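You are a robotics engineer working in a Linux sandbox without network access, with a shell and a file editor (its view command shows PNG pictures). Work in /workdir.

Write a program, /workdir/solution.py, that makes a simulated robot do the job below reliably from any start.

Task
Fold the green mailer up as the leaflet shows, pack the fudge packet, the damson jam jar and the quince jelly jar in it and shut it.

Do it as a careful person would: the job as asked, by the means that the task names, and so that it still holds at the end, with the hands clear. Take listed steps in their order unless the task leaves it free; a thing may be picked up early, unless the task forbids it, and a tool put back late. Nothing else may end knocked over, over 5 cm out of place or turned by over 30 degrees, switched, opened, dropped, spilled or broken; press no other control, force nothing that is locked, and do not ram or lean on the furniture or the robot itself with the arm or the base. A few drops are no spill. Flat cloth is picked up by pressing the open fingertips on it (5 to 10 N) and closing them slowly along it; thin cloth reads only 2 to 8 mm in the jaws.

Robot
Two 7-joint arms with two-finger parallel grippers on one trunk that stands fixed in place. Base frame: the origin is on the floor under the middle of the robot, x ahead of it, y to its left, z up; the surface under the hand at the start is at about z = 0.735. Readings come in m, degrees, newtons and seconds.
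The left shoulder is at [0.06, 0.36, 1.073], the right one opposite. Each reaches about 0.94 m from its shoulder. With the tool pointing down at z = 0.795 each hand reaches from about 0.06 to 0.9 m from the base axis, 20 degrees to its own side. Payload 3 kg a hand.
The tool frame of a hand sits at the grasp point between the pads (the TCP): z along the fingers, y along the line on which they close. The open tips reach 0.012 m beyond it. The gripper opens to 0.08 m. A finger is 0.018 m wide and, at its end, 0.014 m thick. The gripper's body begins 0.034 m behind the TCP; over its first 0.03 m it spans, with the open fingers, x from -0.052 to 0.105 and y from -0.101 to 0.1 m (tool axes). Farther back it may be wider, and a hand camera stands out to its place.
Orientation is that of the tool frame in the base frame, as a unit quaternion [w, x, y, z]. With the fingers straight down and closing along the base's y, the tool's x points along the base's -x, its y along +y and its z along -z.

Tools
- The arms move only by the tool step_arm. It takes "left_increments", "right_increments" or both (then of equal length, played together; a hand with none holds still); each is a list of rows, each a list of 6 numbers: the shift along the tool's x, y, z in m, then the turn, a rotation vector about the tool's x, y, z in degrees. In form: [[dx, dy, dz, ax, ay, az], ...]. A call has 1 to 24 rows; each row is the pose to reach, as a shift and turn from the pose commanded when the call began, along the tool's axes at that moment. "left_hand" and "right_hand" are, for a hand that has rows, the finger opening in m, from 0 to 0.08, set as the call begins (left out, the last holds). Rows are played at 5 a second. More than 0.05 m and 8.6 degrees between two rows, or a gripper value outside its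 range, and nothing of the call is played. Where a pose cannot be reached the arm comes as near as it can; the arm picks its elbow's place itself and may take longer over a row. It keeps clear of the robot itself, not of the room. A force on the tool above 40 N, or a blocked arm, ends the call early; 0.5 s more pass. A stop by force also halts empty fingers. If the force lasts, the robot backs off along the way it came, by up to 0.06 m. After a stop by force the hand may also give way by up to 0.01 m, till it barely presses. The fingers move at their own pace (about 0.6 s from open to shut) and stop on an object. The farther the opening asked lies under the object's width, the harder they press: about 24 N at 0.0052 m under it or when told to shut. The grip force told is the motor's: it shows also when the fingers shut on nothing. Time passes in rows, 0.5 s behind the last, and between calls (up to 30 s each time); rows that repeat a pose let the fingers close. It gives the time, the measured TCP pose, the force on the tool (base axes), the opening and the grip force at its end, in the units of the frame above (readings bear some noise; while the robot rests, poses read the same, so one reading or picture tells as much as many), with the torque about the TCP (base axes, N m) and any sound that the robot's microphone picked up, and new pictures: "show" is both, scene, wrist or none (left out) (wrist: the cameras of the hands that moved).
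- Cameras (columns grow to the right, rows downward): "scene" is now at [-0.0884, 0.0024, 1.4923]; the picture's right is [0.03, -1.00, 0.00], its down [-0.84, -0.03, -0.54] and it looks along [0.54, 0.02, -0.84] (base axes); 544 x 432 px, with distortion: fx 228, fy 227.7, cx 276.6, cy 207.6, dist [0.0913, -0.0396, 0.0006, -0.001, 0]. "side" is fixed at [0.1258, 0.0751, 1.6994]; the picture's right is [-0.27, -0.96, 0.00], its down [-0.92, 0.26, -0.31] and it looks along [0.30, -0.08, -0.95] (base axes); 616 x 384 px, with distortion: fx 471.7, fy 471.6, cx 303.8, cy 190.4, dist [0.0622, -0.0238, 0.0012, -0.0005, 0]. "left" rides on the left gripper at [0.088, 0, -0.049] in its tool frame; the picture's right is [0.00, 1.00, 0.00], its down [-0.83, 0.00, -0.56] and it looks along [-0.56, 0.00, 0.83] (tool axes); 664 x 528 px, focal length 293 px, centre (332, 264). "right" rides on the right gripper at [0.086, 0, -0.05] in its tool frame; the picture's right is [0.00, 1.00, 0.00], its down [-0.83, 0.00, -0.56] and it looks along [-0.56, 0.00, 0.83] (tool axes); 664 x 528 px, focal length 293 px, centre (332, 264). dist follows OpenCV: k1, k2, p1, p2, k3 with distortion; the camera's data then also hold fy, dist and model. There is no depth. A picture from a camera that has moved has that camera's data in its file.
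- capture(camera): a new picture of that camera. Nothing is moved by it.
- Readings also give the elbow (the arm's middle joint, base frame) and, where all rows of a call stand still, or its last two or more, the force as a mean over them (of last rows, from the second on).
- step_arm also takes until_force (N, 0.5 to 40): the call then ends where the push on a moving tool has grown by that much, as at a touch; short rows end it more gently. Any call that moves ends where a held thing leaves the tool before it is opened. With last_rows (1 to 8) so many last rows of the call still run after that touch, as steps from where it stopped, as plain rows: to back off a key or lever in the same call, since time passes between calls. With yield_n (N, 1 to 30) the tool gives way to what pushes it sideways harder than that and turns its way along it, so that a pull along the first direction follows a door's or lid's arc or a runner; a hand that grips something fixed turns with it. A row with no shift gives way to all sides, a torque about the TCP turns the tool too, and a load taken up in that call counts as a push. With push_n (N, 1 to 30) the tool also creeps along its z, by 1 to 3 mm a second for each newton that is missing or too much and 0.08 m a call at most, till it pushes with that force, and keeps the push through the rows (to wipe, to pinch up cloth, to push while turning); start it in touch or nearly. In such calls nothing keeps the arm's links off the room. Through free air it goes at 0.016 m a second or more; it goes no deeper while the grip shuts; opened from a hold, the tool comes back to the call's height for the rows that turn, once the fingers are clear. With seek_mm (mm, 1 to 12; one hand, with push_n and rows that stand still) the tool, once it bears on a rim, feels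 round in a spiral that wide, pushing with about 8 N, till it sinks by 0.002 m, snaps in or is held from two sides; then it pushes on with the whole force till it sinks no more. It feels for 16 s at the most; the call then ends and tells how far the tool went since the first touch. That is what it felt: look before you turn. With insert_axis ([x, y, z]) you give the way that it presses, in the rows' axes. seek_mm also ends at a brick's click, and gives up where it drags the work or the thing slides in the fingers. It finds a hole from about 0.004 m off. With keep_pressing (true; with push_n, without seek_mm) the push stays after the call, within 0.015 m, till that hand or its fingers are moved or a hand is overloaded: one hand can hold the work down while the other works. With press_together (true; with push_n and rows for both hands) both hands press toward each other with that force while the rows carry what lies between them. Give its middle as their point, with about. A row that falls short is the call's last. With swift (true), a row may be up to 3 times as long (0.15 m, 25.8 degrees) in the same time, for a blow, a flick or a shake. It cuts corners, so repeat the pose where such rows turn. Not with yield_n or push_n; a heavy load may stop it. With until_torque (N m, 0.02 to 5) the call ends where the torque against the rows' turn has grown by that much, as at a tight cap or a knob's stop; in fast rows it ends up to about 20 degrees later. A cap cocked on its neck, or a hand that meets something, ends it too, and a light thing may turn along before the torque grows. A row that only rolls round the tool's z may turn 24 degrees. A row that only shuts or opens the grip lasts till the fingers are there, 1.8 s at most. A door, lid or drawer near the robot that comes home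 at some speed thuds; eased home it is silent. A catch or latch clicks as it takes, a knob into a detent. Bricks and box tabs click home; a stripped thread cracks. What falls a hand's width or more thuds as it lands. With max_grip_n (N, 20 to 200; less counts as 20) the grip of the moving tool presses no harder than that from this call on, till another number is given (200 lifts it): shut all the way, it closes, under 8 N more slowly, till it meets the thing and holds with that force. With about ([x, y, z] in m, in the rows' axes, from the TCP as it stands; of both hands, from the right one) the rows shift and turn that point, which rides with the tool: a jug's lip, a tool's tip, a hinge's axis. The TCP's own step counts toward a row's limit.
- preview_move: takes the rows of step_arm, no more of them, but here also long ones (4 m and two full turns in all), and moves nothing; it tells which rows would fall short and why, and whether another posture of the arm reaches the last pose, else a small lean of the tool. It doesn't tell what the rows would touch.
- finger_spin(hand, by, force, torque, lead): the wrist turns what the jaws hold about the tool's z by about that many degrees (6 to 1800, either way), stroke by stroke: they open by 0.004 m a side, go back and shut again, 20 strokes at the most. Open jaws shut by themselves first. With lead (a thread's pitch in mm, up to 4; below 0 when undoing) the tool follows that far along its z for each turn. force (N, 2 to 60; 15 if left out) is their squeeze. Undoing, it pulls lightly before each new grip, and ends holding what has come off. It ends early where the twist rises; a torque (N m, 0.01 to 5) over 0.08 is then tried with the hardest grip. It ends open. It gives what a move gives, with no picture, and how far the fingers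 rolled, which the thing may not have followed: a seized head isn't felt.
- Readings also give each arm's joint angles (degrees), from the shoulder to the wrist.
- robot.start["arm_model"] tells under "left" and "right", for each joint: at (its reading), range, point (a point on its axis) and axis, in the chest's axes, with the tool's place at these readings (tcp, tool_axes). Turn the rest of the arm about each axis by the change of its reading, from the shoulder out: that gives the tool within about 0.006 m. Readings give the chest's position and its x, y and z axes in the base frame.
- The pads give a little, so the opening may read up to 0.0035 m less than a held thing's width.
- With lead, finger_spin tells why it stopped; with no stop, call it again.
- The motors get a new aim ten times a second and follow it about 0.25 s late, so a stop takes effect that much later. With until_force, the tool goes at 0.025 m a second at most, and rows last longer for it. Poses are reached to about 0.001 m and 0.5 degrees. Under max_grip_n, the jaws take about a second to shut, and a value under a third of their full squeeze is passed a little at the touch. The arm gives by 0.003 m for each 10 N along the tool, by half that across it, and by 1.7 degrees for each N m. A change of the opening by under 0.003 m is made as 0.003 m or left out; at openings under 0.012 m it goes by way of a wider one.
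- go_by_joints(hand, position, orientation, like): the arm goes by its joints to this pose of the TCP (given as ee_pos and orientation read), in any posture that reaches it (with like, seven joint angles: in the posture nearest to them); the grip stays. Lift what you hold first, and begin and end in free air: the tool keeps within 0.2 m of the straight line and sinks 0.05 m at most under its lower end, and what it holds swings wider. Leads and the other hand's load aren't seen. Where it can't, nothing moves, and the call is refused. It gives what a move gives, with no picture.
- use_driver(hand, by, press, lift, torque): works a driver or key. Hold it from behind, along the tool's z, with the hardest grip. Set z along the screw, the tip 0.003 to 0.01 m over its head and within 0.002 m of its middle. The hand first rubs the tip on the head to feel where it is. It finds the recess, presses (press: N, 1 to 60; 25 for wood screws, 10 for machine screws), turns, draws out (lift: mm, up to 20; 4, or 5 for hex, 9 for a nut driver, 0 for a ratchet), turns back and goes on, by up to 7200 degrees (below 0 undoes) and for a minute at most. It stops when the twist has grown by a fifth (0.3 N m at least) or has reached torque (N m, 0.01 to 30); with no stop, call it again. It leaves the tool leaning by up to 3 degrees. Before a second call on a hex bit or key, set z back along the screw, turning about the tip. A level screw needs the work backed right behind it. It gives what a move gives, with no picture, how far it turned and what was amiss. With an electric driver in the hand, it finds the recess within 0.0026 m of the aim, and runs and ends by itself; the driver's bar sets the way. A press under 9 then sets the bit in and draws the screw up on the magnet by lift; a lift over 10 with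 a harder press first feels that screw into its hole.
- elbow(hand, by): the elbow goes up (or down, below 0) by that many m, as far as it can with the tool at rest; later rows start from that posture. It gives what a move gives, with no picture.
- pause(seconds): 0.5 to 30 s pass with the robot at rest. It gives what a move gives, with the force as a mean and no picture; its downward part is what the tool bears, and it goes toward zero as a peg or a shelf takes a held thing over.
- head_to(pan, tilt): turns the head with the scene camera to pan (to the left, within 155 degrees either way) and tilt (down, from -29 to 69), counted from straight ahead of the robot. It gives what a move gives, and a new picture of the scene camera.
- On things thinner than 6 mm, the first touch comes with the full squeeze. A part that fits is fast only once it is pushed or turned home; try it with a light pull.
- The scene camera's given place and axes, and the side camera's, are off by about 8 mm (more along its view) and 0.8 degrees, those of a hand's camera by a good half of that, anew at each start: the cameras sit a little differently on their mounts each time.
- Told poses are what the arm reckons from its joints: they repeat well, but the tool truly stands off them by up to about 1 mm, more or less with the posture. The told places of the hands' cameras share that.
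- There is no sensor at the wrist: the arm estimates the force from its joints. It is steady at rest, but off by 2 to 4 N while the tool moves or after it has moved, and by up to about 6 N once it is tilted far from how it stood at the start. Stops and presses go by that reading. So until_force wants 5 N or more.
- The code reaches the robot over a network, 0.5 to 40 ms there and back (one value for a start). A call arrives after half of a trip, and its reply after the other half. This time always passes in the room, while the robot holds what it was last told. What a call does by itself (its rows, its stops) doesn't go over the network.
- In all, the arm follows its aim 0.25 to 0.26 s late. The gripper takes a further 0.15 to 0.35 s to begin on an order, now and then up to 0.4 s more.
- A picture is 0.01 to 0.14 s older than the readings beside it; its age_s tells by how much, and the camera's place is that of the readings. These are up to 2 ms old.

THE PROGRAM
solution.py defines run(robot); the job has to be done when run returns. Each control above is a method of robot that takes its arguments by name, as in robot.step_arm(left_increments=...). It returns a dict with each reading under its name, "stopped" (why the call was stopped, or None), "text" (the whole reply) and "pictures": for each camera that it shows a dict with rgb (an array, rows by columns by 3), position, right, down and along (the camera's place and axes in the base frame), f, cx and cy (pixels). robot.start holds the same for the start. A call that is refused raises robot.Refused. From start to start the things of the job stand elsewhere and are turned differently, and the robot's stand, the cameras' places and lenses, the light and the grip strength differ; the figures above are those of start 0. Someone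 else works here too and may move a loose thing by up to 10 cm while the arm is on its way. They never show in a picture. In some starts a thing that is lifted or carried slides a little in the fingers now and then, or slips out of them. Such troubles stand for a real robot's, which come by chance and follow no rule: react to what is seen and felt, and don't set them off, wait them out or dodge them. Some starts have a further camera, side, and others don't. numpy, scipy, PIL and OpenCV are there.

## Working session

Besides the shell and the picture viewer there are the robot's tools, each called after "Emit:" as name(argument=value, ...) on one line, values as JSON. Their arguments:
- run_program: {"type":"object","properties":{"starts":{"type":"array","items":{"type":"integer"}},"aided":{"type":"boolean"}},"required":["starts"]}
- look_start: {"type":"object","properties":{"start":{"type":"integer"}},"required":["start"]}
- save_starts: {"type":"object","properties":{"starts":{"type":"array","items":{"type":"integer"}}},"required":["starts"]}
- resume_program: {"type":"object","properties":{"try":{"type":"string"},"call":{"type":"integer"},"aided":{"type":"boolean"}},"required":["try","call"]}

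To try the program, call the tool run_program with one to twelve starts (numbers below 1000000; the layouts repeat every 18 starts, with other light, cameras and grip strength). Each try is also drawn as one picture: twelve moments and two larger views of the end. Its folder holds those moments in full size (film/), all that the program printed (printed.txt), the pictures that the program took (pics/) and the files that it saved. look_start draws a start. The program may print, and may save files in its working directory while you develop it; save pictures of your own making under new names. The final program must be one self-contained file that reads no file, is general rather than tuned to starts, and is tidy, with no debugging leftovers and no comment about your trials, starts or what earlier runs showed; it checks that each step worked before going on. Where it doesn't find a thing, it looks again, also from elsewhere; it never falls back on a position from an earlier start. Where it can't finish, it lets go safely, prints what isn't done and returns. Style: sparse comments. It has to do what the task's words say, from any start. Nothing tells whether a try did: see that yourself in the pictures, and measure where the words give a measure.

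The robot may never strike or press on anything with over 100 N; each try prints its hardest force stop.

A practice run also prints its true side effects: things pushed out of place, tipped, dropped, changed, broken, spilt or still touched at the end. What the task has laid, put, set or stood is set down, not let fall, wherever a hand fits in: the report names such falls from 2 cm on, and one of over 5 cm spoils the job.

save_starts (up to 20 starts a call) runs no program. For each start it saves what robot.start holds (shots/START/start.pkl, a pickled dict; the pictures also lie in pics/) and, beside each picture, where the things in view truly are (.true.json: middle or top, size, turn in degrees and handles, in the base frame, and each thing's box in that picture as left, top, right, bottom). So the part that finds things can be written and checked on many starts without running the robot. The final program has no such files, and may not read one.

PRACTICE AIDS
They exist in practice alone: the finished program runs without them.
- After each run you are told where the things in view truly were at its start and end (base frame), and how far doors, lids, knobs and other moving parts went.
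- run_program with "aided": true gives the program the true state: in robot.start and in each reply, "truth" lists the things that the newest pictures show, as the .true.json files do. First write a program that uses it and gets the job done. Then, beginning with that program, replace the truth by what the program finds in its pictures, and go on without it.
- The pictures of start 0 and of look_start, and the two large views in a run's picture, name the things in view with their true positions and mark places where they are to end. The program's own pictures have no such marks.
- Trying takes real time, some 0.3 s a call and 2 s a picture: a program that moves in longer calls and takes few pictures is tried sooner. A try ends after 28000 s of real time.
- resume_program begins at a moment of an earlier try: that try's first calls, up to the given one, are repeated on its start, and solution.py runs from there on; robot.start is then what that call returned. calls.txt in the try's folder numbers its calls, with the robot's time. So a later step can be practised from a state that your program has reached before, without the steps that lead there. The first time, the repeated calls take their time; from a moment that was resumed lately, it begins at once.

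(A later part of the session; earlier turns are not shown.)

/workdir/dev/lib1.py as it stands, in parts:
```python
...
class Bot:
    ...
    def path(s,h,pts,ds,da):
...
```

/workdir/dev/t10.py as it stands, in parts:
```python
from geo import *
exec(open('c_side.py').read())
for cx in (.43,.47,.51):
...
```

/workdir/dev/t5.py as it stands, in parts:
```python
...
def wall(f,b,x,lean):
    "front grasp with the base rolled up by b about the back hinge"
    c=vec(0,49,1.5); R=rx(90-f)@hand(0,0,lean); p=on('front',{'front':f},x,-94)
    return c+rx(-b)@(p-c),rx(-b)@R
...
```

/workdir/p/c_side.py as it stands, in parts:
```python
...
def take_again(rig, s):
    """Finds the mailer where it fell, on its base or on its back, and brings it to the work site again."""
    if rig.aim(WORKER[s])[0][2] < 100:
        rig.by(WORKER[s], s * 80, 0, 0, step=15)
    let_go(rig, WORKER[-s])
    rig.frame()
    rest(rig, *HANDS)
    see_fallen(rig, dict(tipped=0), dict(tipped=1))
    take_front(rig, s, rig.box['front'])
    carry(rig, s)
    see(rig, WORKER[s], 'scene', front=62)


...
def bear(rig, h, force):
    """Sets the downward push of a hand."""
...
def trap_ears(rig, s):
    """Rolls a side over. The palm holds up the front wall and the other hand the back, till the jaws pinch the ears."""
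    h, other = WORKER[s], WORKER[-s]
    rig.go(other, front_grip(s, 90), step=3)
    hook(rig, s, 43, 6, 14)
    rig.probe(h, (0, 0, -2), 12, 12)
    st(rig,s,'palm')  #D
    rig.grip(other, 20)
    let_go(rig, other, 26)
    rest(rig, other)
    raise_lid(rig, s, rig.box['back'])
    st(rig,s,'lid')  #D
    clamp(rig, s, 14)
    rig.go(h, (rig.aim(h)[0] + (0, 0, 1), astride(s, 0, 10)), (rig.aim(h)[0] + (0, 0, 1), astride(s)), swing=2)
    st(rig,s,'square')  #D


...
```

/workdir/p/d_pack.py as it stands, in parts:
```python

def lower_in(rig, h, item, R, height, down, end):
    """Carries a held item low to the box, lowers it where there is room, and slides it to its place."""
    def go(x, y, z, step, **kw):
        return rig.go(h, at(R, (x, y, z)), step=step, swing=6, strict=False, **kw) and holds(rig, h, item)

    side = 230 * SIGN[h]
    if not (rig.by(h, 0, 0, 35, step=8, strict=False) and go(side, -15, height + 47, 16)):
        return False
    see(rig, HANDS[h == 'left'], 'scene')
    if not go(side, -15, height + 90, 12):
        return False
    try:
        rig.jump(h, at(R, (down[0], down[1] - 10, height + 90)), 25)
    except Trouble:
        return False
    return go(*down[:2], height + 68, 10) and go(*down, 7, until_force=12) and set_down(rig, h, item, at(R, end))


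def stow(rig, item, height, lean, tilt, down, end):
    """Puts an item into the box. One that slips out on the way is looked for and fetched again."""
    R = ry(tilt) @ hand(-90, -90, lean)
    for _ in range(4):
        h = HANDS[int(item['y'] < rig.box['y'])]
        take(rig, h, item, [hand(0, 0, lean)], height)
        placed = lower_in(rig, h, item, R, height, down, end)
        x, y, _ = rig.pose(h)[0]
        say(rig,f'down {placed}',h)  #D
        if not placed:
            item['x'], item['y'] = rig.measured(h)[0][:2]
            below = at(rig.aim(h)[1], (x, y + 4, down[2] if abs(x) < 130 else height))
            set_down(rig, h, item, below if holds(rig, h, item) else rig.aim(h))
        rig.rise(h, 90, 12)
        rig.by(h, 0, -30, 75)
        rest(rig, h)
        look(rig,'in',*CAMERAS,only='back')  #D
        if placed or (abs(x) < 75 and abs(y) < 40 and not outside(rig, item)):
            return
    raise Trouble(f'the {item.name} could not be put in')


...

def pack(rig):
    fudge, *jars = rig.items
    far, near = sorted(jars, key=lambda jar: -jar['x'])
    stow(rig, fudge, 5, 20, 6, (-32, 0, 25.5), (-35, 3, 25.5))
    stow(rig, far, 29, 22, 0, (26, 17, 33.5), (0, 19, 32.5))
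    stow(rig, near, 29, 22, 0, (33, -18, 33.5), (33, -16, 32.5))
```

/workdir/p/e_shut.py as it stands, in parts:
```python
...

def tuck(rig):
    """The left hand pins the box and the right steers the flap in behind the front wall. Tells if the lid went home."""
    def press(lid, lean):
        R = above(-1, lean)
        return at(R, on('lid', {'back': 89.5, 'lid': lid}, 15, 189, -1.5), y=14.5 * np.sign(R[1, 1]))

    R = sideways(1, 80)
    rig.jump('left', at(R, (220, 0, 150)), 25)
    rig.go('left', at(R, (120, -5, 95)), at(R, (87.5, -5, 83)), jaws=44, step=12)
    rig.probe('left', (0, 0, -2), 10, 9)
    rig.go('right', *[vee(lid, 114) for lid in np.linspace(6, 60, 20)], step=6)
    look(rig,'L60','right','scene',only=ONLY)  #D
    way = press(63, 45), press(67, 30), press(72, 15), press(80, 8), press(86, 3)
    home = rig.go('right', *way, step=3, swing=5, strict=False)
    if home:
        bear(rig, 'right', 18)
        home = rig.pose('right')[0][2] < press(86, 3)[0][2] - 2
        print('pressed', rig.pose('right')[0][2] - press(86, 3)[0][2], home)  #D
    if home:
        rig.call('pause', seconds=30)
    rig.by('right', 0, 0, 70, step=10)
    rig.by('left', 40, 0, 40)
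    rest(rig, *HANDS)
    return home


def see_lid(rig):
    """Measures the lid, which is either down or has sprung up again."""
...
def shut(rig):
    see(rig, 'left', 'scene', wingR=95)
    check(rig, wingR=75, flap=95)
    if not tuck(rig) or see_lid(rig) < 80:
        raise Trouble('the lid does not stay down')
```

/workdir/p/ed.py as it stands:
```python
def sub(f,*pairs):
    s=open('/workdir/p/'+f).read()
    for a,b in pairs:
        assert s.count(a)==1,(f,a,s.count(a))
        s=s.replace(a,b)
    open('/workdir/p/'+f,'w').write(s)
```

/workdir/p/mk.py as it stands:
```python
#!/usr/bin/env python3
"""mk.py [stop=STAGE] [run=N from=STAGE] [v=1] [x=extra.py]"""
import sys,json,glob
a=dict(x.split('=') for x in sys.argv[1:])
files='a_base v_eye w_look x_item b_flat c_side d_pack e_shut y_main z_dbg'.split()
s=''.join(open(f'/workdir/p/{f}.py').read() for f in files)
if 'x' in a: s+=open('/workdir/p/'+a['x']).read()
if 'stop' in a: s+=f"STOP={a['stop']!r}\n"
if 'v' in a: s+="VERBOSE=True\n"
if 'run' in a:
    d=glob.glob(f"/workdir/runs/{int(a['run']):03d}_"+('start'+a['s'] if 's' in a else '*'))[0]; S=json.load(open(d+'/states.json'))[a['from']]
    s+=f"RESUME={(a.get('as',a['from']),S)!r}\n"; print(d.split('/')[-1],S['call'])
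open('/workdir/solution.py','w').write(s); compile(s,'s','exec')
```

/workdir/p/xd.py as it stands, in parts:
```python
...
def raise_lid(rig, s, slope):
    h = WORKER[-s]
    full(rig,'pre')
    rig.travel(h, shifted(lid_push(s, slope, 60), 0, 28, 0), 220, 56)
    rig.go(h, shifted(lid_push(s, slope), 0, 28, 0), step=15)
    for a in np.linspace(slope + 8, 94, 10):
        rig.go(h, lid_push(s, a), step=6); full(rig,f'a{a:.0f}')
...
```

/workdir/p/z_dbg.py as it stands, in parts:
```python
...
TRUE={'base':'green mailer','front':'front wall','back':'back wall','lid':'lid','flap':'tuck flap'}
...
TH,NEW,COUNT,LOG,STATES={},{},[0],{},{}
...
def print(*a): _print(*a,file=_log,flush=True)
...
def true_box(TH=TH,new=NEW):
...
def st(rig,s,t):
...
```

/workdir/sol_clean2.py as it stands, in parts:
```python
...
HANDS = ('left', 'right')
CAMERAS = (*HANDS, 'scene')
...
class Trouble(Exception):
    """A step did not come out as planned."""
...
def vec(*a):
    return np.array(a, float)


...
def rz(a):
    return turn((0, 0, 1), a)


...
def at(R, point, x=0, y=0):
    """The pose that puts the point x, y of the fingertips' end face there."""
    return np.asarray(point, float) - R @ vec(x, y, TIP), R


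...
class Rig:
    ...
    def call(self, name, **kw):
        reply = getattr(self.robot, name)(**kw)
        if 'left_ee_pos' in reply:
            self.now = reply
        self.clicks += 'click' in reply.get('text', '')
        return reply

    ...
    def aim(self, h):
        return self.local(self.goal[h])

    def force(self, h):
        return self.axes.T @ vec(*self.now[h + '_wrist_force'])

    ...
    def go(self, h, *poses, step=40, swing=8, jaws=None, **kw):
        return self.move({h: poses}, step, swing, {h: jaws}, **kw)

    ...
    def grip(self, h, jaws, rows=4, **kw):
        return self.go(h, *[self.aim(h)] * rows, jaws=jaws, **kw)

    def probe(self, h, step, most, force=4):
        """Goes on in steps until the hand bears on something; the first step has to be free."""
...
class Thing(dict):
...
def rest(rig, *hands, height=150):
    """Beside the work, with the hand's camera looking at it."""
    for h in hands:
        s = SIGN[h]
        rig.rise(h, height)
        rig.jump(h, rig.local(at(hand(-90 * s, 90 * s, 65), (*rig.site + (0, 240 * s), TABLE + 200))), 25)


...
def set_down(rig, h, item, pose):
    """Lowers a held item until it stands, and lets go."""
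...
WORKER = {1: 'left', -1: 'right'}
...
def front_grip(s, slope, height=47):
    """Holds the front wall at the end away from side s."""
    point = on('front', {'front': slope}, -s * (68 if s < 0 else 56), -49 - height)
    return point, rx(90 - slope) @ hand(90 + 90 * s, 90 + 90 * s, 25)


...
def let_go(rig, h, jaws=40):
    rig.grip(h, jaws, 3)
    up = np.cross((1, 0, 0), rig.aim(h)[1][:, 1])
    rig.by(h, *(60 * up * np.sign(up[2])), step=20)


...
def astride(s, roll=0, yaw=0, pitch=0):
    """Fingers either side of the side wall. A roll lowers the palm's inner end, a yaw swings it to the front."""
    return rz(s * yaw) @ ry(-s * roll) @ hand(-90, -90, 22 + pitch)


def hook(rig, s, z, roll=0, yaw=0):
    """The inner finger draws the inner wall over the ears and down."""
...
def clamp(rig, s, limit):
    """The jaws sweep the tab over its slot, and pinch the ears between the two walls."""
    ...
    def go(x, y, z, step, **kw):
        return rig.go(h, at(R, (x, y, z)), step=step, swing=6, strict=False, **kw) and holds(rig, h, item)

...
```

Emit:
resume_program(try="165_start36", call=228, aided=true)

```text
start 36: the program ran to its end; ended at 541 s after 82 calls; force stops 0; side effects: treat box right dust is still touched; treat box left side is still touched; treat box left inner is still touched; treat box left roll is still touched; picture: runs/166_start36/film.png
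truly, at the start (base frame, m): green mailer middle [0.356, -0.044, 0.736], turned -61.0 degrees; fudge packet middle [0.535, -0.258, 0.744], turned -79.0 degrees; green mailer inside top [0.359, -0.042, 0.738], turned -61.0 degrees; damson jam jar middle [0.29, 0.311, 0.755], turned 96.0 degrees; quince jelly jar middle [0.527, 0.223, 0.755], turned 25.0 degrees; leaflet middle [0.75, -0.107, 0.868], turned -99.0 degrees; green mailer tuck flap middle [0.561, 0.071, 0.736], turned to -0.0 degrees (shut 90.0, open 0.0); green mailer left lid wing middle [0.445, 0.123, 0.736], turned to 0.0 degrees (shut 90.0, open 0.0); green mailer right inner wall middle [0.449, -0.211, 0.736], turned to -0.0 degrees (shut 90.0, open 0.0); green mailer right wall top middle [0.433, -0.181, 0.736], turned to -0.0 degrees (shut 90.0, open 0.0); green mailer lid middle [0.495, 0.034, 0.736], turned to -0.0 degrees (shut 90.0, open 0.0); green mailer right back ear middle [0.478, -0.1, 0.736], turned to 0.0 degrees (shut 90.0, open 0.0); green mailer right lid wing middle [0.545, -0.056, 0.736], turned to 0.0 degrees (shut 90.0, open 0.0); green mailer right outer wall middle [0.416, -0.151, 0.736], turned to -0.0 degrees (shut 90.0, open 0.0); green mailer left back ear middle [0.372, 0.09, 0.736], turned to 0.0 degrees (shut 90.0, open 0.0); green mailer back wall middle [0.426, -0.004, 0.736], turned to -0.0 degrees (shut 90.0, open 0.0)
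truly, at the end (base frame, m): green mailer middle [0.471, 0.005, 0.737], turned 89.0 degrees; fudge packet middle [0.558, -0.32, 0.744], turned 0.0 degrees; green mailer inside top [0.467, 0.006, 0.738], turned 89.0 degrees; damson jam jar middle [0.458, 0.481, 0.755], turned 96.0 degrees; quince jelly jar middle [0.577, 0.48, 0.755], turned 25.0 degrees; green mailer left inner wall middle [0.469, -0.079, 0.772], turned to 117.7 degrees (shut 90.0, open 0.0); green mailer left outer wall middle [0.469, -0.085, 0.768], turned to 90.3 degrees (shut 90.0, open 0.0); green mailer left front ear middle [0.501, -0.083, 0.769], turned to 89.9 degrees (shut 90.0, open 0.0); green mailer left wall top middle [0.469, -0.082, 0.801], turned to 62.0 degrees (shut 90.0, open 0.0); green mailer right lid wing middle [0.429, 0.109, 0.846], turned to 2.2 degrees (shut 90.0, open 0.0); green mailer left back ear middle [0.442, -0.081, 0.766], turned to 89.8 degrees (shut 90.0, open 0.0); green mailer right inner wall middle [0.474, 0.149, 0.822], turned to 1.1 degrees (shut 90.0, open 0.0); green mailer right wall top middle [0.473, 0.132, 0.793], turned to 0.3 degrees (shut 90.0, open 0.0); green mailer left lid wing middle [0.424, -0.096, 0.846], turned to 0.0 degrees (shut 90.0, open 0.0); green mailer front wall middle [0.524, 0.004, 0.767], turned to 82.1 degrees (shut 90.0, open 0.0); green mailer lid middle [0.426, 0.006, 0.847], turned to 5.2 degrees (shut 90.0, open 0.0)
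truly, parts that move: green mailer tuck flap turns from 90 (shut) to 0 (open) degrees: -0 at the start, -0 to 0.1 on the way, 0.1 at the end; green mailer left lid wing turns from 90 (shut) to 0 (open) degrees: 0 at the start, 0 to 0.2 on the way, 0 at the end; green mailer right inner wall turns from 90 (shut) to 0 (open) degrees: -0 at the start, -0 to 7.6 on the way, 1.1 at the end; green mailer right wall top turns from 90 (shut) to 0 (open) degrees: -0 at the start, -0 to 8.3 on the way, 0.3 at the end; green mailer lid turns from 90 (shut) to 0 (open) degrees: -0 at the start, -0.2 to 5.2 on the way, 5.2 at the end; green mailer right back ear turns from 90 (shut) to 0 (open) degrees: 0 at the start, 0 to 132.5 on the way, 83.4 at the end; green mailer right lid wing turns from 90 (shut) to 0 (open) degrees: 0 at the start, 0 to 4.2 on the way, 2.2 at the end; green mailer right outer wall turns from 90 (shut) to 0 (open) degrees: -0 at the start, -0 to 111.7 on the way, 58.4 at the end
FAILED 310 Trouble('x') ['lock_left:1177', 'latch:1529']
```

```bash
cd /workdir; cat runs/166*/log.txt | cut -c1-220; ls runs/166*/pics | tail -50 | grep png | tr '\n' ' '
```

```text
@ 228 lock_left t=482 room [999, 0]
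246 palm f89 b52? lnan o87.2 t65.7 tab=51.22,15.2 g=0.3 op64.3 [-86.  -8.  42.] [-1.  3. 20.] [-0.9  -1.18  0.17] box-0,-0,0.0 T0
254 pre front=87.6 back=52.4 lid=-0.2 fearL=89.1 bearL=87.8 outL=87.1 topL=64.9 inL=82.7 bearR=75.0? Fr [ 4. -3. 14.] Fl [2. 1. 1.] [-0.  0.] T 0
263 a57 front=87.1 back=62.0? lid=-0.2 wingR=0.1 fearL=89.0 bearL=87.9 outL=87.1 topL=64.2 inL=83.4 bearR=75.0 Fr [ 3. -2. 16.] Fl [2. 2. 1.] [-1.  0.] T 0
267 a61 front=87.1 back=65.5? lid=-0.2 wingR=0.1 fearL=89.0 bearL=88.0 outL=87.1 topL=64.2 inL=83.4 bearR=75.0 Fr [ 3. -2. 16.] Fl [2. 2. 0.] [-1.  0.] T 0
271 a65 front=87.1 back=68.5? lid=0.9 wingR=0.1 fearL=89.0 bearL=88.1 outL=87.1 topL=64.2 inL=83.4 bearR=75.0 Fr [ 3. -2. 16.] Fl [ 1.  2. -1.] [-1.  0.] T 0
275 a69 front=87.1 back=70.0? lid=3.9 wingR=1.1 fearL=89.1 bearL=88.3 outL=87.4 topL=64.1 inL=83.4 bearR=75.3 Fr [ 3. -2. 15.] Fl [1. 3. 1.] [-1.  0.] T 0
279 a73 front=87.2 back=72.5? lid=4.5 wingR=1.4 fearL=89.2 bearL=88.7 outL=88.0 topL=64.0 inL=83.6 bearR=76.8 Fr [ 3. -2. 16.] Fl [2. 4. 0.] [-1. -0.] T 0
283 a77 front=87.0 back=76.5? lid=4.4 wingR=1.4 fearL=89.2 bearL=88.8 outL=88.0 topL=64.0 inL=83.6 bearR=78.9 Fr [ 3. -2. 16.] Fl [1. 2. 1.] [-1.  0.] T 0
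287 a82 front=86.9 back=81.5? lid=4.4? wingR=1.4 fearL=89.2 bearL=88.9 outL=87.7 topL=64.1 inL=83.6 bearR=81.2 Fr [ 3. -2. 16.] Fl [1. 3. 1.] [-1.  0.] T 0
291 a86 front=86.9 back=85.0? lid=4.4? wingR=1.4 fearL=89.2 bearL=89.0 outL=87.5 topL=64.1 inL=83.5 bearR=83.4 Fr [ 3. -2. 15.] Fl [2. 2. 2.] [-1.  0.] T 0
295 a90 front=86.9 back=88.0? lid=3.9 wingR=1.4 fearL=89.2 bearL=89.1 outL=87.3 topL=64.1 inL=83.5 bearR=83.4? Fr [ 3. -2. 16.] Fl [2. 3. 1.] [-1.  1.] T 0
299 a94 front=87.2 back=91.4 lid=3.9? wingR=4.2 fearL=89.2 bearL=89.3 outL=87.2 topL=64.1 inL=83.6 bearR=83.4? Fr [ 3. -3. 15.] Fl [1. 4. 0.] [-1.  0.] T 0
302 lid f87 b91 l4 o87.2 t64.1 tab=51.22,15.4 g=0.1 op64.3 [-86. -10.  42.] [ 3. -3. 15.] [-0.59 -0.72 -0.09] box-1,0,0.3 T0
306 shut f89 b91? l1 o90.2 t64.5 tab=84.48,3.5 g=28.9 op12.2 [-86. -10.  42.] [ 2. -1. 19.] [-0.65 -0.83 -0.01] box2,-3,-2.4 T0
310 square f82 b91? l5 o90.3 t62.0 tab=84.50,3.8 g=28.5 op8.8 [-89.  -9.  42.] [-1. -1. 16.] [-0.44  0.39 -0.42] box-1,-1,-2.0 T0
FAILED 310 Trouble('x') ['lock_left:1177', 'latch:1529']
317_scene.png 319_left.png 320_right.png 321_scene.png 323_left.png 324_right.png 325_scene.png 327_left.png 328_right.png 329_scene.png 331_left.png 332_right.png 333_scene.png 335_left.png 336_right.png 337_scene.png 338_left.png 339_right.png 340_scene.png 342_left.png 343_right.png 344_scene.png 346_left.png 347_right.png 348_scene.png 
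```

```bash
cd /workdir; cat > p/xe0.py <<'EOF'
def full(rig,t):
    for c in CAMERAS: rig.call('capture',camera=c)
    pose,f=true_box(); d=rig.axes.T@(vec(*pose[:2],735)-rig.origin)
    print(COUNT[0],t,' '.join(f"{k}={f[k]:.1f}{'?'*(TRUE[k] not in NEW)}" for k in 'front back lid fearL bearL outL topL inL'.split() if k in f),'Fr',rig.force('right').round(),'Fl',rig.force('left').round(),d[:2].round(),'T',TH['green mailer']['tilt'])
def trap_ears(rig, s):
    h, other = WORKER[s], WORKER[-s]
    rig.go(other, front_grip(s, 90), step=3)
    hook(rig, s, 43+(ROLL-6)*1.3, ROLL, 14)
    rig.probe(h, (0, 0, -DZ), 20, THR)
    st(rig,s,'palm')  #D
    rig.grip(other, 20)
    let_go(rig, other, 26)
    rest(rig, other)
    full(rig,'pre')
    raise_lid(rig, s, rig.box['back'])
    full(rig,'lid')
    clamp(rig, s, 14+(ROLL-6)*.5)
    rig.go(h, (rig.aim(h)[0] + (0, 0, 1), astride(s, 0, 10)), (rig.aim(h)[0] + (0, 0, 1), astride(s)), swing=2)
    st(rig,s,'square')  #D
    raise Trouble('x')
EOF
cat > p/ex.sh <<'EOF'
#!/bin/bash
# ex.sh base.py "assignments" mk-args...
cd /workdir; (cat p/$1; echo "$2"; echo "print('CFG $2')") > p/xtmp.py; shift; shift; p/mk.py x=xtmp.py "$@"
EOF
chmod +x p/ex.sh; p/ex.sh xe0.py "ROLL,THR,DZ=6,22,1.5" v=1 run=165 s=36 from=lock_left
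```

```text
165_start36 228
```

Emit:
resume_program(try="165_start36", call=228, aided=true)

```text
start 36: the program ran to its end; ended at 538 s after 49 calls; force stops 0; side effects: treat box right dust is still touched; treat box left side is still touched; treat box left inner is still touched; treat box left roll is still touched; picture: runs/167_start36/film.png
truly, at the start (base frame, m): green mailer middle [0.356, -0.044, 0.736], turned -61.0 degrees; fudge packet middle [0.535, -0.258, 0.744], turned -79.0 degrees; green mailer inside top [0.359, -0.042, 0.738], turned -61.0 degrees; damson jam jar middle [0.29, 0.311, 0.755], turned 96.0 degrees; quince jelly jar middle [0.527, 0.223, 0.755], turned 25.0 degrees; leaflet middle [0.75, -0.107, 0.868], turned -99.0 degrees; green mailer tuck flap middle [0.561, 0.071, 0.736], turned to -0.0 degrees (shut 90.0, open 0.0); green mailer left lid wing middle [0.445, 0.123, 0.736], turned to 0.0 degrees (shut 90.0, open 0.0); green mailer right inner wall middle [0.449, -0.211, 0.736], turned to -0.0 degrees (shut 90.0, open 0.0); green mailer right wall top middle [0.433, -0.181, 0.736], turned to -0.0 degrees (shut 90.0, open 0.0); green mailer lid middle [0.495, 0.034, 0.736], turned to -0.0 degrees (shut 90.0, open 0.0); green mailer right back ear middle [0.478, -0.1, 0.736], turned to 0.0 degrees (shut 90.0, open 0.0); green mailer right lid wing middle [0.545, -0.056, 0.736], turned to 0.0 degrees (shut 90.0, open 0.0); green mailer right outer wall middle [0.416, -0.151, 0.736], turned to -0.0 degrees (shut 90.0, open 0.0); green mailer left back ear middle [0.372, 0.09, 0.736], turned to 0.0 degrees (shut 90.0, open 0.0); green mailer back wall middle [0.426, -0.004, 0.736], turned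 to -0.0 degrees (shut 90.0, open 0.0)
truly, at the end (base frame, m): green mailer middle [0.475, 0.008, 0.737], turned 88.0 degrees; fudge packet middle [0.558, -0.32, 0.744], turned 0.0 degrees; green mailer inside top [0.471, 0.008, 0.739], turned 88.0 degrees; damson jam jar middle [0.458, 0.481, 0.755], turned 96.0 degrees; quince jelly jar middle [0.577, 0.48, 0.755], turned 25.0 degrees; green mailer left inner wall middle [0.472, -0.077, 0.772], turned to 112.1 degrees (shut 90.0, open 0.0); green mailer left outer wall middle [0.471, -0.083, 0.769], turned to 90.1 degrees (shut 90.0, open 0.0); green mailer left front ear middle [0.498, -0.081, 0.766], turned to 89.5 degrees (shut 90.0, open 0.0); green mailer left wall top middle [0.472, -0.08, 0.801], turned to 67.9 degrees (shut 90.0, open 0.0); green mailer right lid wing middle [0.426, 0.112, 0.842], turned to 4.7 degrees (shut 90.0, open 0.0); green mailer left back ear middle [0.434, -0.078, 0.773], turned to 89.6 degrees (shut 90.0, open 0.0); green mailer right inner wall middle [0.481, 0.151, 0.823], turned to 1.1 degrees (shut 90.0, open 0.0); green mailer right wall top middle [0.48, 0.134, 0.794], turned to 0.3 degrees (shut 90.0, open 0.0); green mailer left lid wing middle [0.416, -0.092, 0.843], turned to 0.0 degrees (shut 90.0, open 0.0); green mailer front wall middle [0.523, 0.006, 0.768], turned to 91.3 degrees (shut 90.0, open 0.0); green mailer right back ear middle [0.44, 0.102, 0.772], turned to 76.1 degrees (shut 90.0, open 0.0)
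truly, parts that move: green mailer tuck flap turns from 90 (shut) to 0 (open) degrees: -0 at the start, -0 to 0.1 on the way, 0.1 at the end; green mailer left lid wing turns from 90 (shut) to 0 (open) degrees: 0 at the start, 0 to 0 on the way, 0 at the end; green mailer right inner wall turns from 90 (shut) to 0 (open) degrees: -0 at the start, -0 to 1.2 on the way, 1.1 at the end; green mailer right wall top turns from 90 (shut) to 0 (open) degrees: -0 at the start, -0 to 0.3 on the way, 0.3 at the end; green mailer lid turns from 90 (shut) to 0 (open) degrees: -0 at the start, -0.4 to -0 on the way, -0.4 at the end; green mailer right back ear turns from 90 (shut) to 0 (open) degrees: 0 at the start, 0 to 76.3 on the way, 76.1 at the end; green mailer right lid wing turns from 90 (shut) to 0 (open) degrees: 0 at the start, 0 to 10.2 on the way, 4.7 at the end; green mailer right outer wall turns from 90 (shut) to 0 (open) degrees: -0 at the start, -0 to 58.5 on the way, 58.5 at the end
FAILED 277 Trouble('x') ['lock_left:1176', 'trap_ears:1537']
```

```bash
cd /workdir; p/ex.sh xe0.py "ROLL,THR,DZ=9,22,1.5" v=1 run=165 s=36 from=lock_left
```

```text
165_start36 228
```

Emit:
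resume_program(try="165_start36", call=228, aided=true)

```text
start 36: the program ran to its end; ended at 541 s after 51 calls; force stops 0; side effects: treat box lid is still touched; treat box right dust is still touched; treat box left side is still touched; treat box left inner is still touched; picture: runs/168_start36/film.png
truly, at the start (base frame, m): green mailer middle [0.356, -0.044, 0.736], turned -61.0 degrees; fudge packet middle [0.535, -0.258, 0.744], turned -79.0 degrees; green mailer inside top [0.359, -0.042, 0.738], turned -61.0 degrees; damson jam jar middle [0.29, 0.311, 0.755], turned 96.0 degrees; quince jelly jar middle [0.527, 0.223, 0.755], turned 25.0 degrees; leaflet middle [0.75, -0.107, 0.868], turned -99.0 degrees; green mailer tuck flap middle [0.561, 0.071, 0.736], turned to -0.0 degrees (shut 90.0, open 0.0); green mailer left lid wing middle [0.445, 0.123, 0.736], turned to 0.0 degrees (shut 90.0, open 0.0); green mailer right inner wall middle [0.449, -0.211, 0.736], turned to -0.0 degrees (shut 90.0, open 0.0); green mailer right wall top middle [0.433, -0.181, 0.736], turned to -0.0 degrees (shut 90.0, open 0.0); green mailer lid middle [0.495, 0.034, 0.736], turned to -0.0 degrees (shut 90.0, open 0.0); green mailer right back ear middle [0.478, -0.1, 0.736], turned to 0.0 degrees (shut 90.0, open 0.0); green mailer right lid wing middle [0.545, -0.056, 0.736], turned to 0.0 degrees (shut 90.0, open 0.0); green mailer right outer wall middle [0.416, -0.151, 0.736], turned to -0.0 degrees (shut 90.0, open 0.0); green mailer left back ear middle [0.372, 0.09, 0.736], turned to 0.0 degrees (shut 90.0, open 0.0); green mailer back wall middle [0.426, -0.004, 0.736], turned to -0.0 degrees (shut 90.0, open 0.0)
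truly, at the end (base frame, m): green mailer middle [0.472, 0.007, 0.737], turned 88.0 degrees; fudge packet middle [0.558, -0.32, 0.744], turned 0.0 degrees; green mailer inside top [0.468, 0.007, 0.738], turned 88.0 degrees; damson jam jar middle [0.458, 0.481, 0.755], turned 96.0 degrees; quince jelly jar middle [0.577, 0.48, 0.755], turned 25.0 degrees; green mailer left inner wall middle [0.469, -0.078, 0.772], turned to 116.7 degrees (shut 90.0, open 0.0); green mailer left outer wall middle [0.468, -0.084, 0.768], turned to 90.3 degrees (shut 90.0, open 0.0); green mailer left front ear middle [0.501, -0.082, 0.769], turned to 89.9 degrees (shut 90.0, open 0.0); green mailer left wall top middle [0.468, -0.081, 0.801], turned to 63.1 degrees (shut 90.0, open 0.0); green mailer right lid wing middle [0.43, 0.111, 0.846], turned to 1.1 degrees (shut 90.0, open 0.0); green mailer left back ear middle [0.441, -0.08, 0.767], turned to 89.8 degrees (shut 90.0, open 0.0); green mailer right inner wall middle [0.477, 0.15, 0.822], turned to 1.1 degrees (shut 90.0, open 0.0); green mailer right wall top middle [0.476, 0.133, 0.793], turned to 0.3 degrees (shut 90.0, open 0.0); green mailer left lid wing middle [0.422, -0.094, 0.846], turned to 0.0 degrees (shut 90.0, open 0.0); green mailer front wall middle [0.525, 0.005, 0.767], turned to 81.4 degrees (shut 90.0, open 0.0); green mailer lid middle [0.426, 0.008, 0.847], turned to 4.5 degrees (shut 90.0, open 0.0)
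truly, parts that move: green mailer tuck flap turns from 90 (shut) to 0 (open) degrees: -0 at the start, -0 to 0.1 on the way, 0.1 at the end; green mailer left lid wing turns from 90 (shut) to 0 (open) degrees: 0 at the start, 0 to 0 on the way, 0 at the end; green mailer right inner wall turns from 90 (shut) to 0 (open) degrees: -0 at the start, -0 to 1.2 on the way, 1.1 at the end; green mailer right wall top turns from 90 (shut) to 0 (open) degrees: -0 at the start, -0 to 0.3 on the way, 0.3 at the end; green mailer lid turns from 90 (shut) to 0 (open) degrees: -0 at the start, -0.2 to 5.9 on the way, 4.5 at the end; green mailer right back ear turns from 90 (shut) to 0 (open) degrees: 0 at the start, 0 to 75 on the way, 75 at the end; green mailer right lid wing turns from 90 (shut) to 0 (open) degrees: 0 at the start, 0 to 4.2 on the way, 1.1 at the end; green mailer right outer wall turns from 90 (shut) to 0 (open) degrees: -0 at the start, -0 to 58.4 on the way, 58.4 at the end
FAILED 279 Trouble('x') ['lock_left:1176', 'trap_ears:1537']
```

```bash
cd /workdir; p/ex.sh xe0.py "ROLL,THR,DZ=8,11,1.2" v=1 run=165 s=36 from=lock_left
```

```text
165_start36 228
```

Emit:
resume_program(try="165_start36", call=228, aided=true)

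```text
start 36: the program ran to its end; ended at 539 s after 49 calls; force stops 0; side effects: treat box right dust is still touched; treat box left side is still touched; treat box left inner is still touched; picture: runs/169_start36/film.png
truly, at the start (base frame, m): green mailer middle [0.356, -0.044, 0.736], turned -61.0 degrees; fudge packet middle [0.535, -0.258, 0.744], turned -79.0 degrees; green mailer inside top [0.359, -0.042, 0.738], turned -61.0 degrees; damson jam jar middle [0.29, 0.311, 0.755], turned 96.0 degrees; quince jelly jar middle [0.527, 0.223, 0.755], turned 25.0 degrees; leaflet middle [0.75, -0.107, 0.868], turned -99.0 degrees; green mailer tuck flap middle [0.561, 0.071, 0.736], turned to -0.0 degrees (shut 90.0, open 0.0); green mailer left lid wing middle [0.445, 0.123, 0.736], turned to 0.0 degrees (shut 90.0, open 0.0); green mailer right inner wall middle [0.449, -0.211, 0.736], turned to -0.0 degrees (shut 90.0, open 0.0); green mailer right wall top middle [0.433, -0.181, 0.736], turned to -0.0 degrees (shut 90.0, open 0.0); green mailer lid middle [0.495, 0.034, 0.736], turned to -0.0 degrees (shut 90.0, open 0.0); green mailer right back ear middle [0.478, -0.1, 0.736], turned to 0.0 degrees (shut 90.0, open 0.0); green mailer right lid wing middle [0.545, -0.056, 0.736], turned to 0.0 degrees (shut 90.0, open 0.0); green mailer right outer wall middle [0.416, -0.151, 0.736], turned to -0.0 degrees (shut 90.0, open 0.0); green mailer left back ear middle [0.372, 0.09, 0.736], turned to 0.0 degrees (shut 90.0, open 0.0); green mailer back wall middle [0.426, -0.004, 0.736], turned to -0.0 degrees (shut 90.0, open 0.0)
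truly, at the end (base frame, m): green mailer middle [0.47, 0.006, 0.736], turned 89.0 degrees; fudge packet middle [0.558, -0.32, 0.744], turned 0.0 degrees; green mailer inside top [0.466, 0.007, 0.738], turned 89.0 degrees; damson jam jar middle [0.458, 0.481, 0.755], turned 96.0 degrees; quince jelly jar middle [0.577, 0.48, 0.755], turned 25.0 degrees; green mailer left inner wall middle [0.469, -0.078, 0.772], turned to 119.1 degrees (shut 90.0, open 0.0); green mailer left outer wall middle [0.468, -0.084, 0.768], turned to 90.4 degrees (shut 90.0, open 0.0); green mailer left front ear middle [0.497, -0.082, 0.767], turned to 90.0 degrees (shut 90.0, open 0.0); green mailer left wall top middle [0.468, -0.081, 0.801], turned to 60.5 degrees (shut 90.0, open 0.0); green mailer right lid wing middle [0.43, 0.11, 0.846], turned to 2.1 degrees (shut 90.0, open 0.0); green mailer left back ear middle [0.441, -0.08, 0.766], turned to 90.0 degrees (shut 90.0, open 0.0); green mailer right inner wall middle [0.474, 0.15, 0.822], turned to 1.1 degrees (shut 90.0, open 0.0); green mailer right wall top middle [0.473, 0.133, 0.793], turned to 0.3 degrees (shut 90.0, open 0.0); green mailer left lid wing middle [0.424, -0.095, 0.846], turned to -0.3 degrees (shut 90.0, open 0.0); green mailer front wall middle [0.521, 0.005, 0.768], turned to 87.6 degrees (shut 90.0, open 0.0); green mailer lid middle [0.426, 0.007, 0.847], turned to 3.9 degrees (shut 90.0, open 0.0)
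truly, parts that move: green mailer tuck flap turns from 90 (shut) to 0 (open) degrees: -0 at the start, -0 to 0.1 on the way, 0.1 at the end; green mailer left lid wing turns from 90 (shut) to 0 (open) degrees: 0 at the start, -0.3 to 0 on the way, -0.3 at the end; green mailer right inner wall turns from 90 (shut) to 0 (open) degrees: -0 at the start, -0 to 1.2 on the way, 1.1 at the end; green mailer right wall top turns from 90 (shut) to 0 (open) degrees: -0 at the start, -0 to 0.3 on the way, 0.3 at the end; green mailer lid turns from 90 (shut) to 0 (open) degrees: -0 at the start, -0.2 to 6.4 on the way, 3.9 at the end; green mailer right back ear turns from 90 (shut) to 0 (open) degrees: 0 at the start, 0 to 75 on the way, 75 at the end; green mailer right lid wing turns from 90 (shut) to 0 (open) degrees: 0 at the start, 0 to 4.6 on the way, 2.1 at the end; green mailer right outer wall turns from 90 (shut) to 0 (open) degrees: -0 at the start, -0 to 58.4 on the way, 58.4 at the end
FAILED 277 Trouble('x') ['lock_left:1176', 'trap_ears:1537']
```

```bash
cd /workdir; cat runs/16[789]*/log.txt | cut -c1-200
```

```text
CFG ROLL,THR,DZ=6,22,1.5
@ 228 lock_left t=482 room [999, 0]
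251 palm f89 b52? lnan o87.3 t66.6 tab=51.42,14.8 g=0.3 op64.6 [-86.  -9.  42.] [-4.  7. 28.] [-1.19 -0.98  0.15] box-0,-0,0.0 T0
259 pre front=88.0 back=53.0 lid=-0.2 fearL=89.2 bearL=88.2 outL=87.4 topL=68.1 inL=79.7 Fr [-0.  2. 25.] Fl [3. 1. 0.] [-0. -0.] T 1
269 lid front=88.6 back=71.5? lid=-0.2? fearL=89.2 bearL=88.2 outL=87.5 topL=70.6 inL=77.9 Fr [ 3. -7. 23.] Fl [3. 5. 0.] [ 1. -4.] T 3
273 shut f91 b74? l-0 o90.0 t68.3 tab=84.42,3.1 g=28.8 op11.9 [-86. -12.  42.] [ 4. -3. 24.] [-0.89 -0.69 -0.09] box3,-8,-3.9 T2
277 square f91 b72? l-0 o90.1 t67.9 tab=84.55,3.2 g=28.5 op9.2 [-87. -12.  41.] [ 0. -3. 22.] [-0.82 -0.16 -0.69] box1,-5,-2.9 T1
FAILED 277 Trouble('x') ['lock_left:1176', 'trap_ears:1537']
CFG ROLL,THR,DZ=9,22,1.5
@ 228 lock_left t=482 room [999, 0]
253 palm f89 b52? lnan o87.1 t65.3 tab=50.99,15.5 g=0.0 op64.3 [-86. -11.  44.] [-2.  5. 26.] [-1.3  -1.52  0.22] box-1,-0,-0.0 T0
261 pre front=86.0 back=52.3 lid=-0.2 fearL=89.0 bearL=87.7 outL=87.1 topL=64.6 inL=82.6 Fr [ 2. -2. 23.] Fl [3. 1. 1.] [-1. -0.] T 0
271 lid front=86.9 back=91.5? lid=5.9 fearL=89.1 bearL=89.3 outL=87.2 topL=64.1 inL=83.3 Fr [ 2. -1. 22.] Fl [2. 4. 1.] [-1. -0.] T 0
275 shut f89 b92? l2 o90.3 t65.0 tab=84.45,3.5 g=29.0 op12.9 [-86. -13.  44.] [-0.  1. 26.] [-0.99 -1.5  -0.16] box1,-2,-1.5 T0
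279 square f81 b90? l4 o90.3 t63.1 tab=84.55,3.7 g=29.2 op9.2 [-88. -10.  43.] [-1.  1. 20.] [-0.18  0.17 -0.38] box0,-2,-2.8 T0
FAILED 279 Trouble('x') ['lock_left:1176', 'trap_ears:1537']
CFG ROLL,THR,DZ=8,11,1.2
@ 228 lock_left t=482 room [999, 0]
251 palm f89 b52? lnan o87.1 t65.7 tab=50.79,15.6 g=0.6 op64.3 [-86.  -8.  45.] [ 0.  3. 16.] [-0.76 -0.85  0.23] box-1,-0,0.1 T0
259 pre front=86.9 back=52.4 lid=-0.2 fearL=89.0 bearL=87.7 outL=87.1 topL=64.9 inL=82.0 Fr [ 3. -1. 15.] Fl [2. 1. 1.] [-1. -0.] T 0
269 lid front=86.6 back=91.5? lid=6.4 fearL=89.2 bearL=89.3 outL=87.1 topL=64.4 inL=82.5 Fr [ 2. -1. 15.] Fl [2. 4. 2.] [-1. -0.] T 0
273 shut f88 b90? l2 o90.3 t64.4 tab=84.59,3.5 g=29.0 op12.9 [-86.  -9.  46.] [-0. -1. 15.] [-0.58 -0.98 -0.12] box1,-2,-1.3 T0
277 square f88 b91? l4 o90.4 t60.5 tab=84.47,3.9 g=29.8 op8.8 [-88.  -8.  44.] [-1. -0. 14.] [-0.24  0.2  -0.47] box-0,-1,-2.1 T0
FAILED 277 Trouble('x') ['lock_left:1176', 'trap_ears:1537']
```

```bash
cd /workdir/p; cat > /tmp/e1.py <<'EOF'
import sys; sys.path.insert(0,'/workdir/p')
from ed import sub
sub('c_side.py',
("""    hook(rig, s, 43, 6, 14)
    rig.probe(h, (0, 0, -2), 12, 12)
""","""    # The roll keeps the palm off the side wall, under which the back ear has yet to pass.
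    hook(rig, s, 47, 9, 14)
    rig.probe(h, (0, 0, -1.5), 16, 11)
"""),
("clamp(rig, s, 14)","clamp(rig, s, 15)"))
sub('d_pack.py',
("""def lower_in(rig, h, item, R, height, down, end):
""","""def lower_in(rig, h, item, R, height, down, end, twist):
"""),
("""set_down(rig, h, item, at(R, end))""","""set_down(rig, h, item, at(rz(twist) @ R, end))"""),
("""def stow(rig, item, height, lean, tilt, down, end):""","""def stow(rig, item, height, lean, tilt, down, end, twist=0):"""),
("""lower_in(rig, h, item, R, height, down, end)
        x,""","""lower_in(rig, h, item, R, height, down, end, twist)
        x,"""),
("""def pack(rig):
""","""def pack(rig):
    \"\"\"The last jar ends well back from the front wall, where the flap has to go down.\"\"\"
"""),
("(26, 17, 33.5), (0, 19, 32.5))","(26, 17, 33.5), (0, 20, 32.5))"),
("(33, -18, 33.5), (33, -16, 32.5))","(33, -18, 33.5), (36, -8, 32.5), 10)"))
sub('e_shut.py',
("""the front wall. Tells if the lid went home.\"\"\"""","""the front wall.\"\"\""""),
("""    way = press(63, 45), press(67, 30), press(72, 15), press(80, 8), press(86, 3)
    home = rig.go('right', *way, step=3, swing=5, strict=False)
    if home:
        bear(rig, 'right', 18)
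        home = rig.pose('right')[0][2] < press(86, 3)[0][2] - 2
        print('pressed', rig.pose('right')[0][2] - press(86, 3)[0][2], home)  #D
    if home:
        rig.call('pause', seconds=30)
""","""    rig.go('right', press(63, 45), press(67, 30), press(72, 15), press(80, 8), press(86, 3), step=3, swing=5)
    bear(rig, 'right', 18)
    print('pressed', rig.pose('right')[0][2] - press(86, 3)[0][2])  #D
    if rig.pose('right')[0][2] > press(86, 3)[0][2] - 2:
        raise Trouble('the lid does not go home')
    rig.call('pause', seconds=30)
"""),
("""    rest(rig, *HANDS)
    return home
""","""    rest(rig, *HANDS)
"""),
("""    if not tuck(rig) or see_lid(rig) < 80:""","""    tuck(rig)
    if see_lid(rig) < 80:"""))
EOF
cat ed.py; python3 /tmp/e1.py; cat > xf.py <<'EOF'
def items_in(rig):
    pose,folds=true_box()
    print('   items',' '.join(f"{it.name[:3]}{(rz(-pose[2])@(vec(*x['centre'])*1000-vec(*pose[:2],735))).round(1)}t{x['tilt']}"+'?'*(it.name not in NEW) for it in rig.items for x in [TH.get(it.name)] if x))
_look=look
def look(rig,tag,*cams,only=None):
    _look(rig,tag,*cams,only=only)
    if TH and tag in('L60','eased','in'): items_in(rig)
_rl=raise_lid
def raise_lid(rig,s,slope):
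    _rl(rig,s,slope); look(rig,'raised',*CAMERAS,only='front back lid topL outL')
EOF
cd ..; p/fin.py; p/mk.py x=xf.py; grep -n "range" -A8 start0/*.txt 2>/dev/null | head -20
```

```text
def sub(f,*pairs):
    s=open('/workdir/p/'+f).read()
    for a,b in pairs:
        assert s.count(a)==1,(f,a,s.count(a))
        s=s.replace(a,b)
    open('/workdir/p/'+f,'w').write(s)
undefined set()
unused {None, 'run', '_'}
long [] lines 1396 prints 3
```

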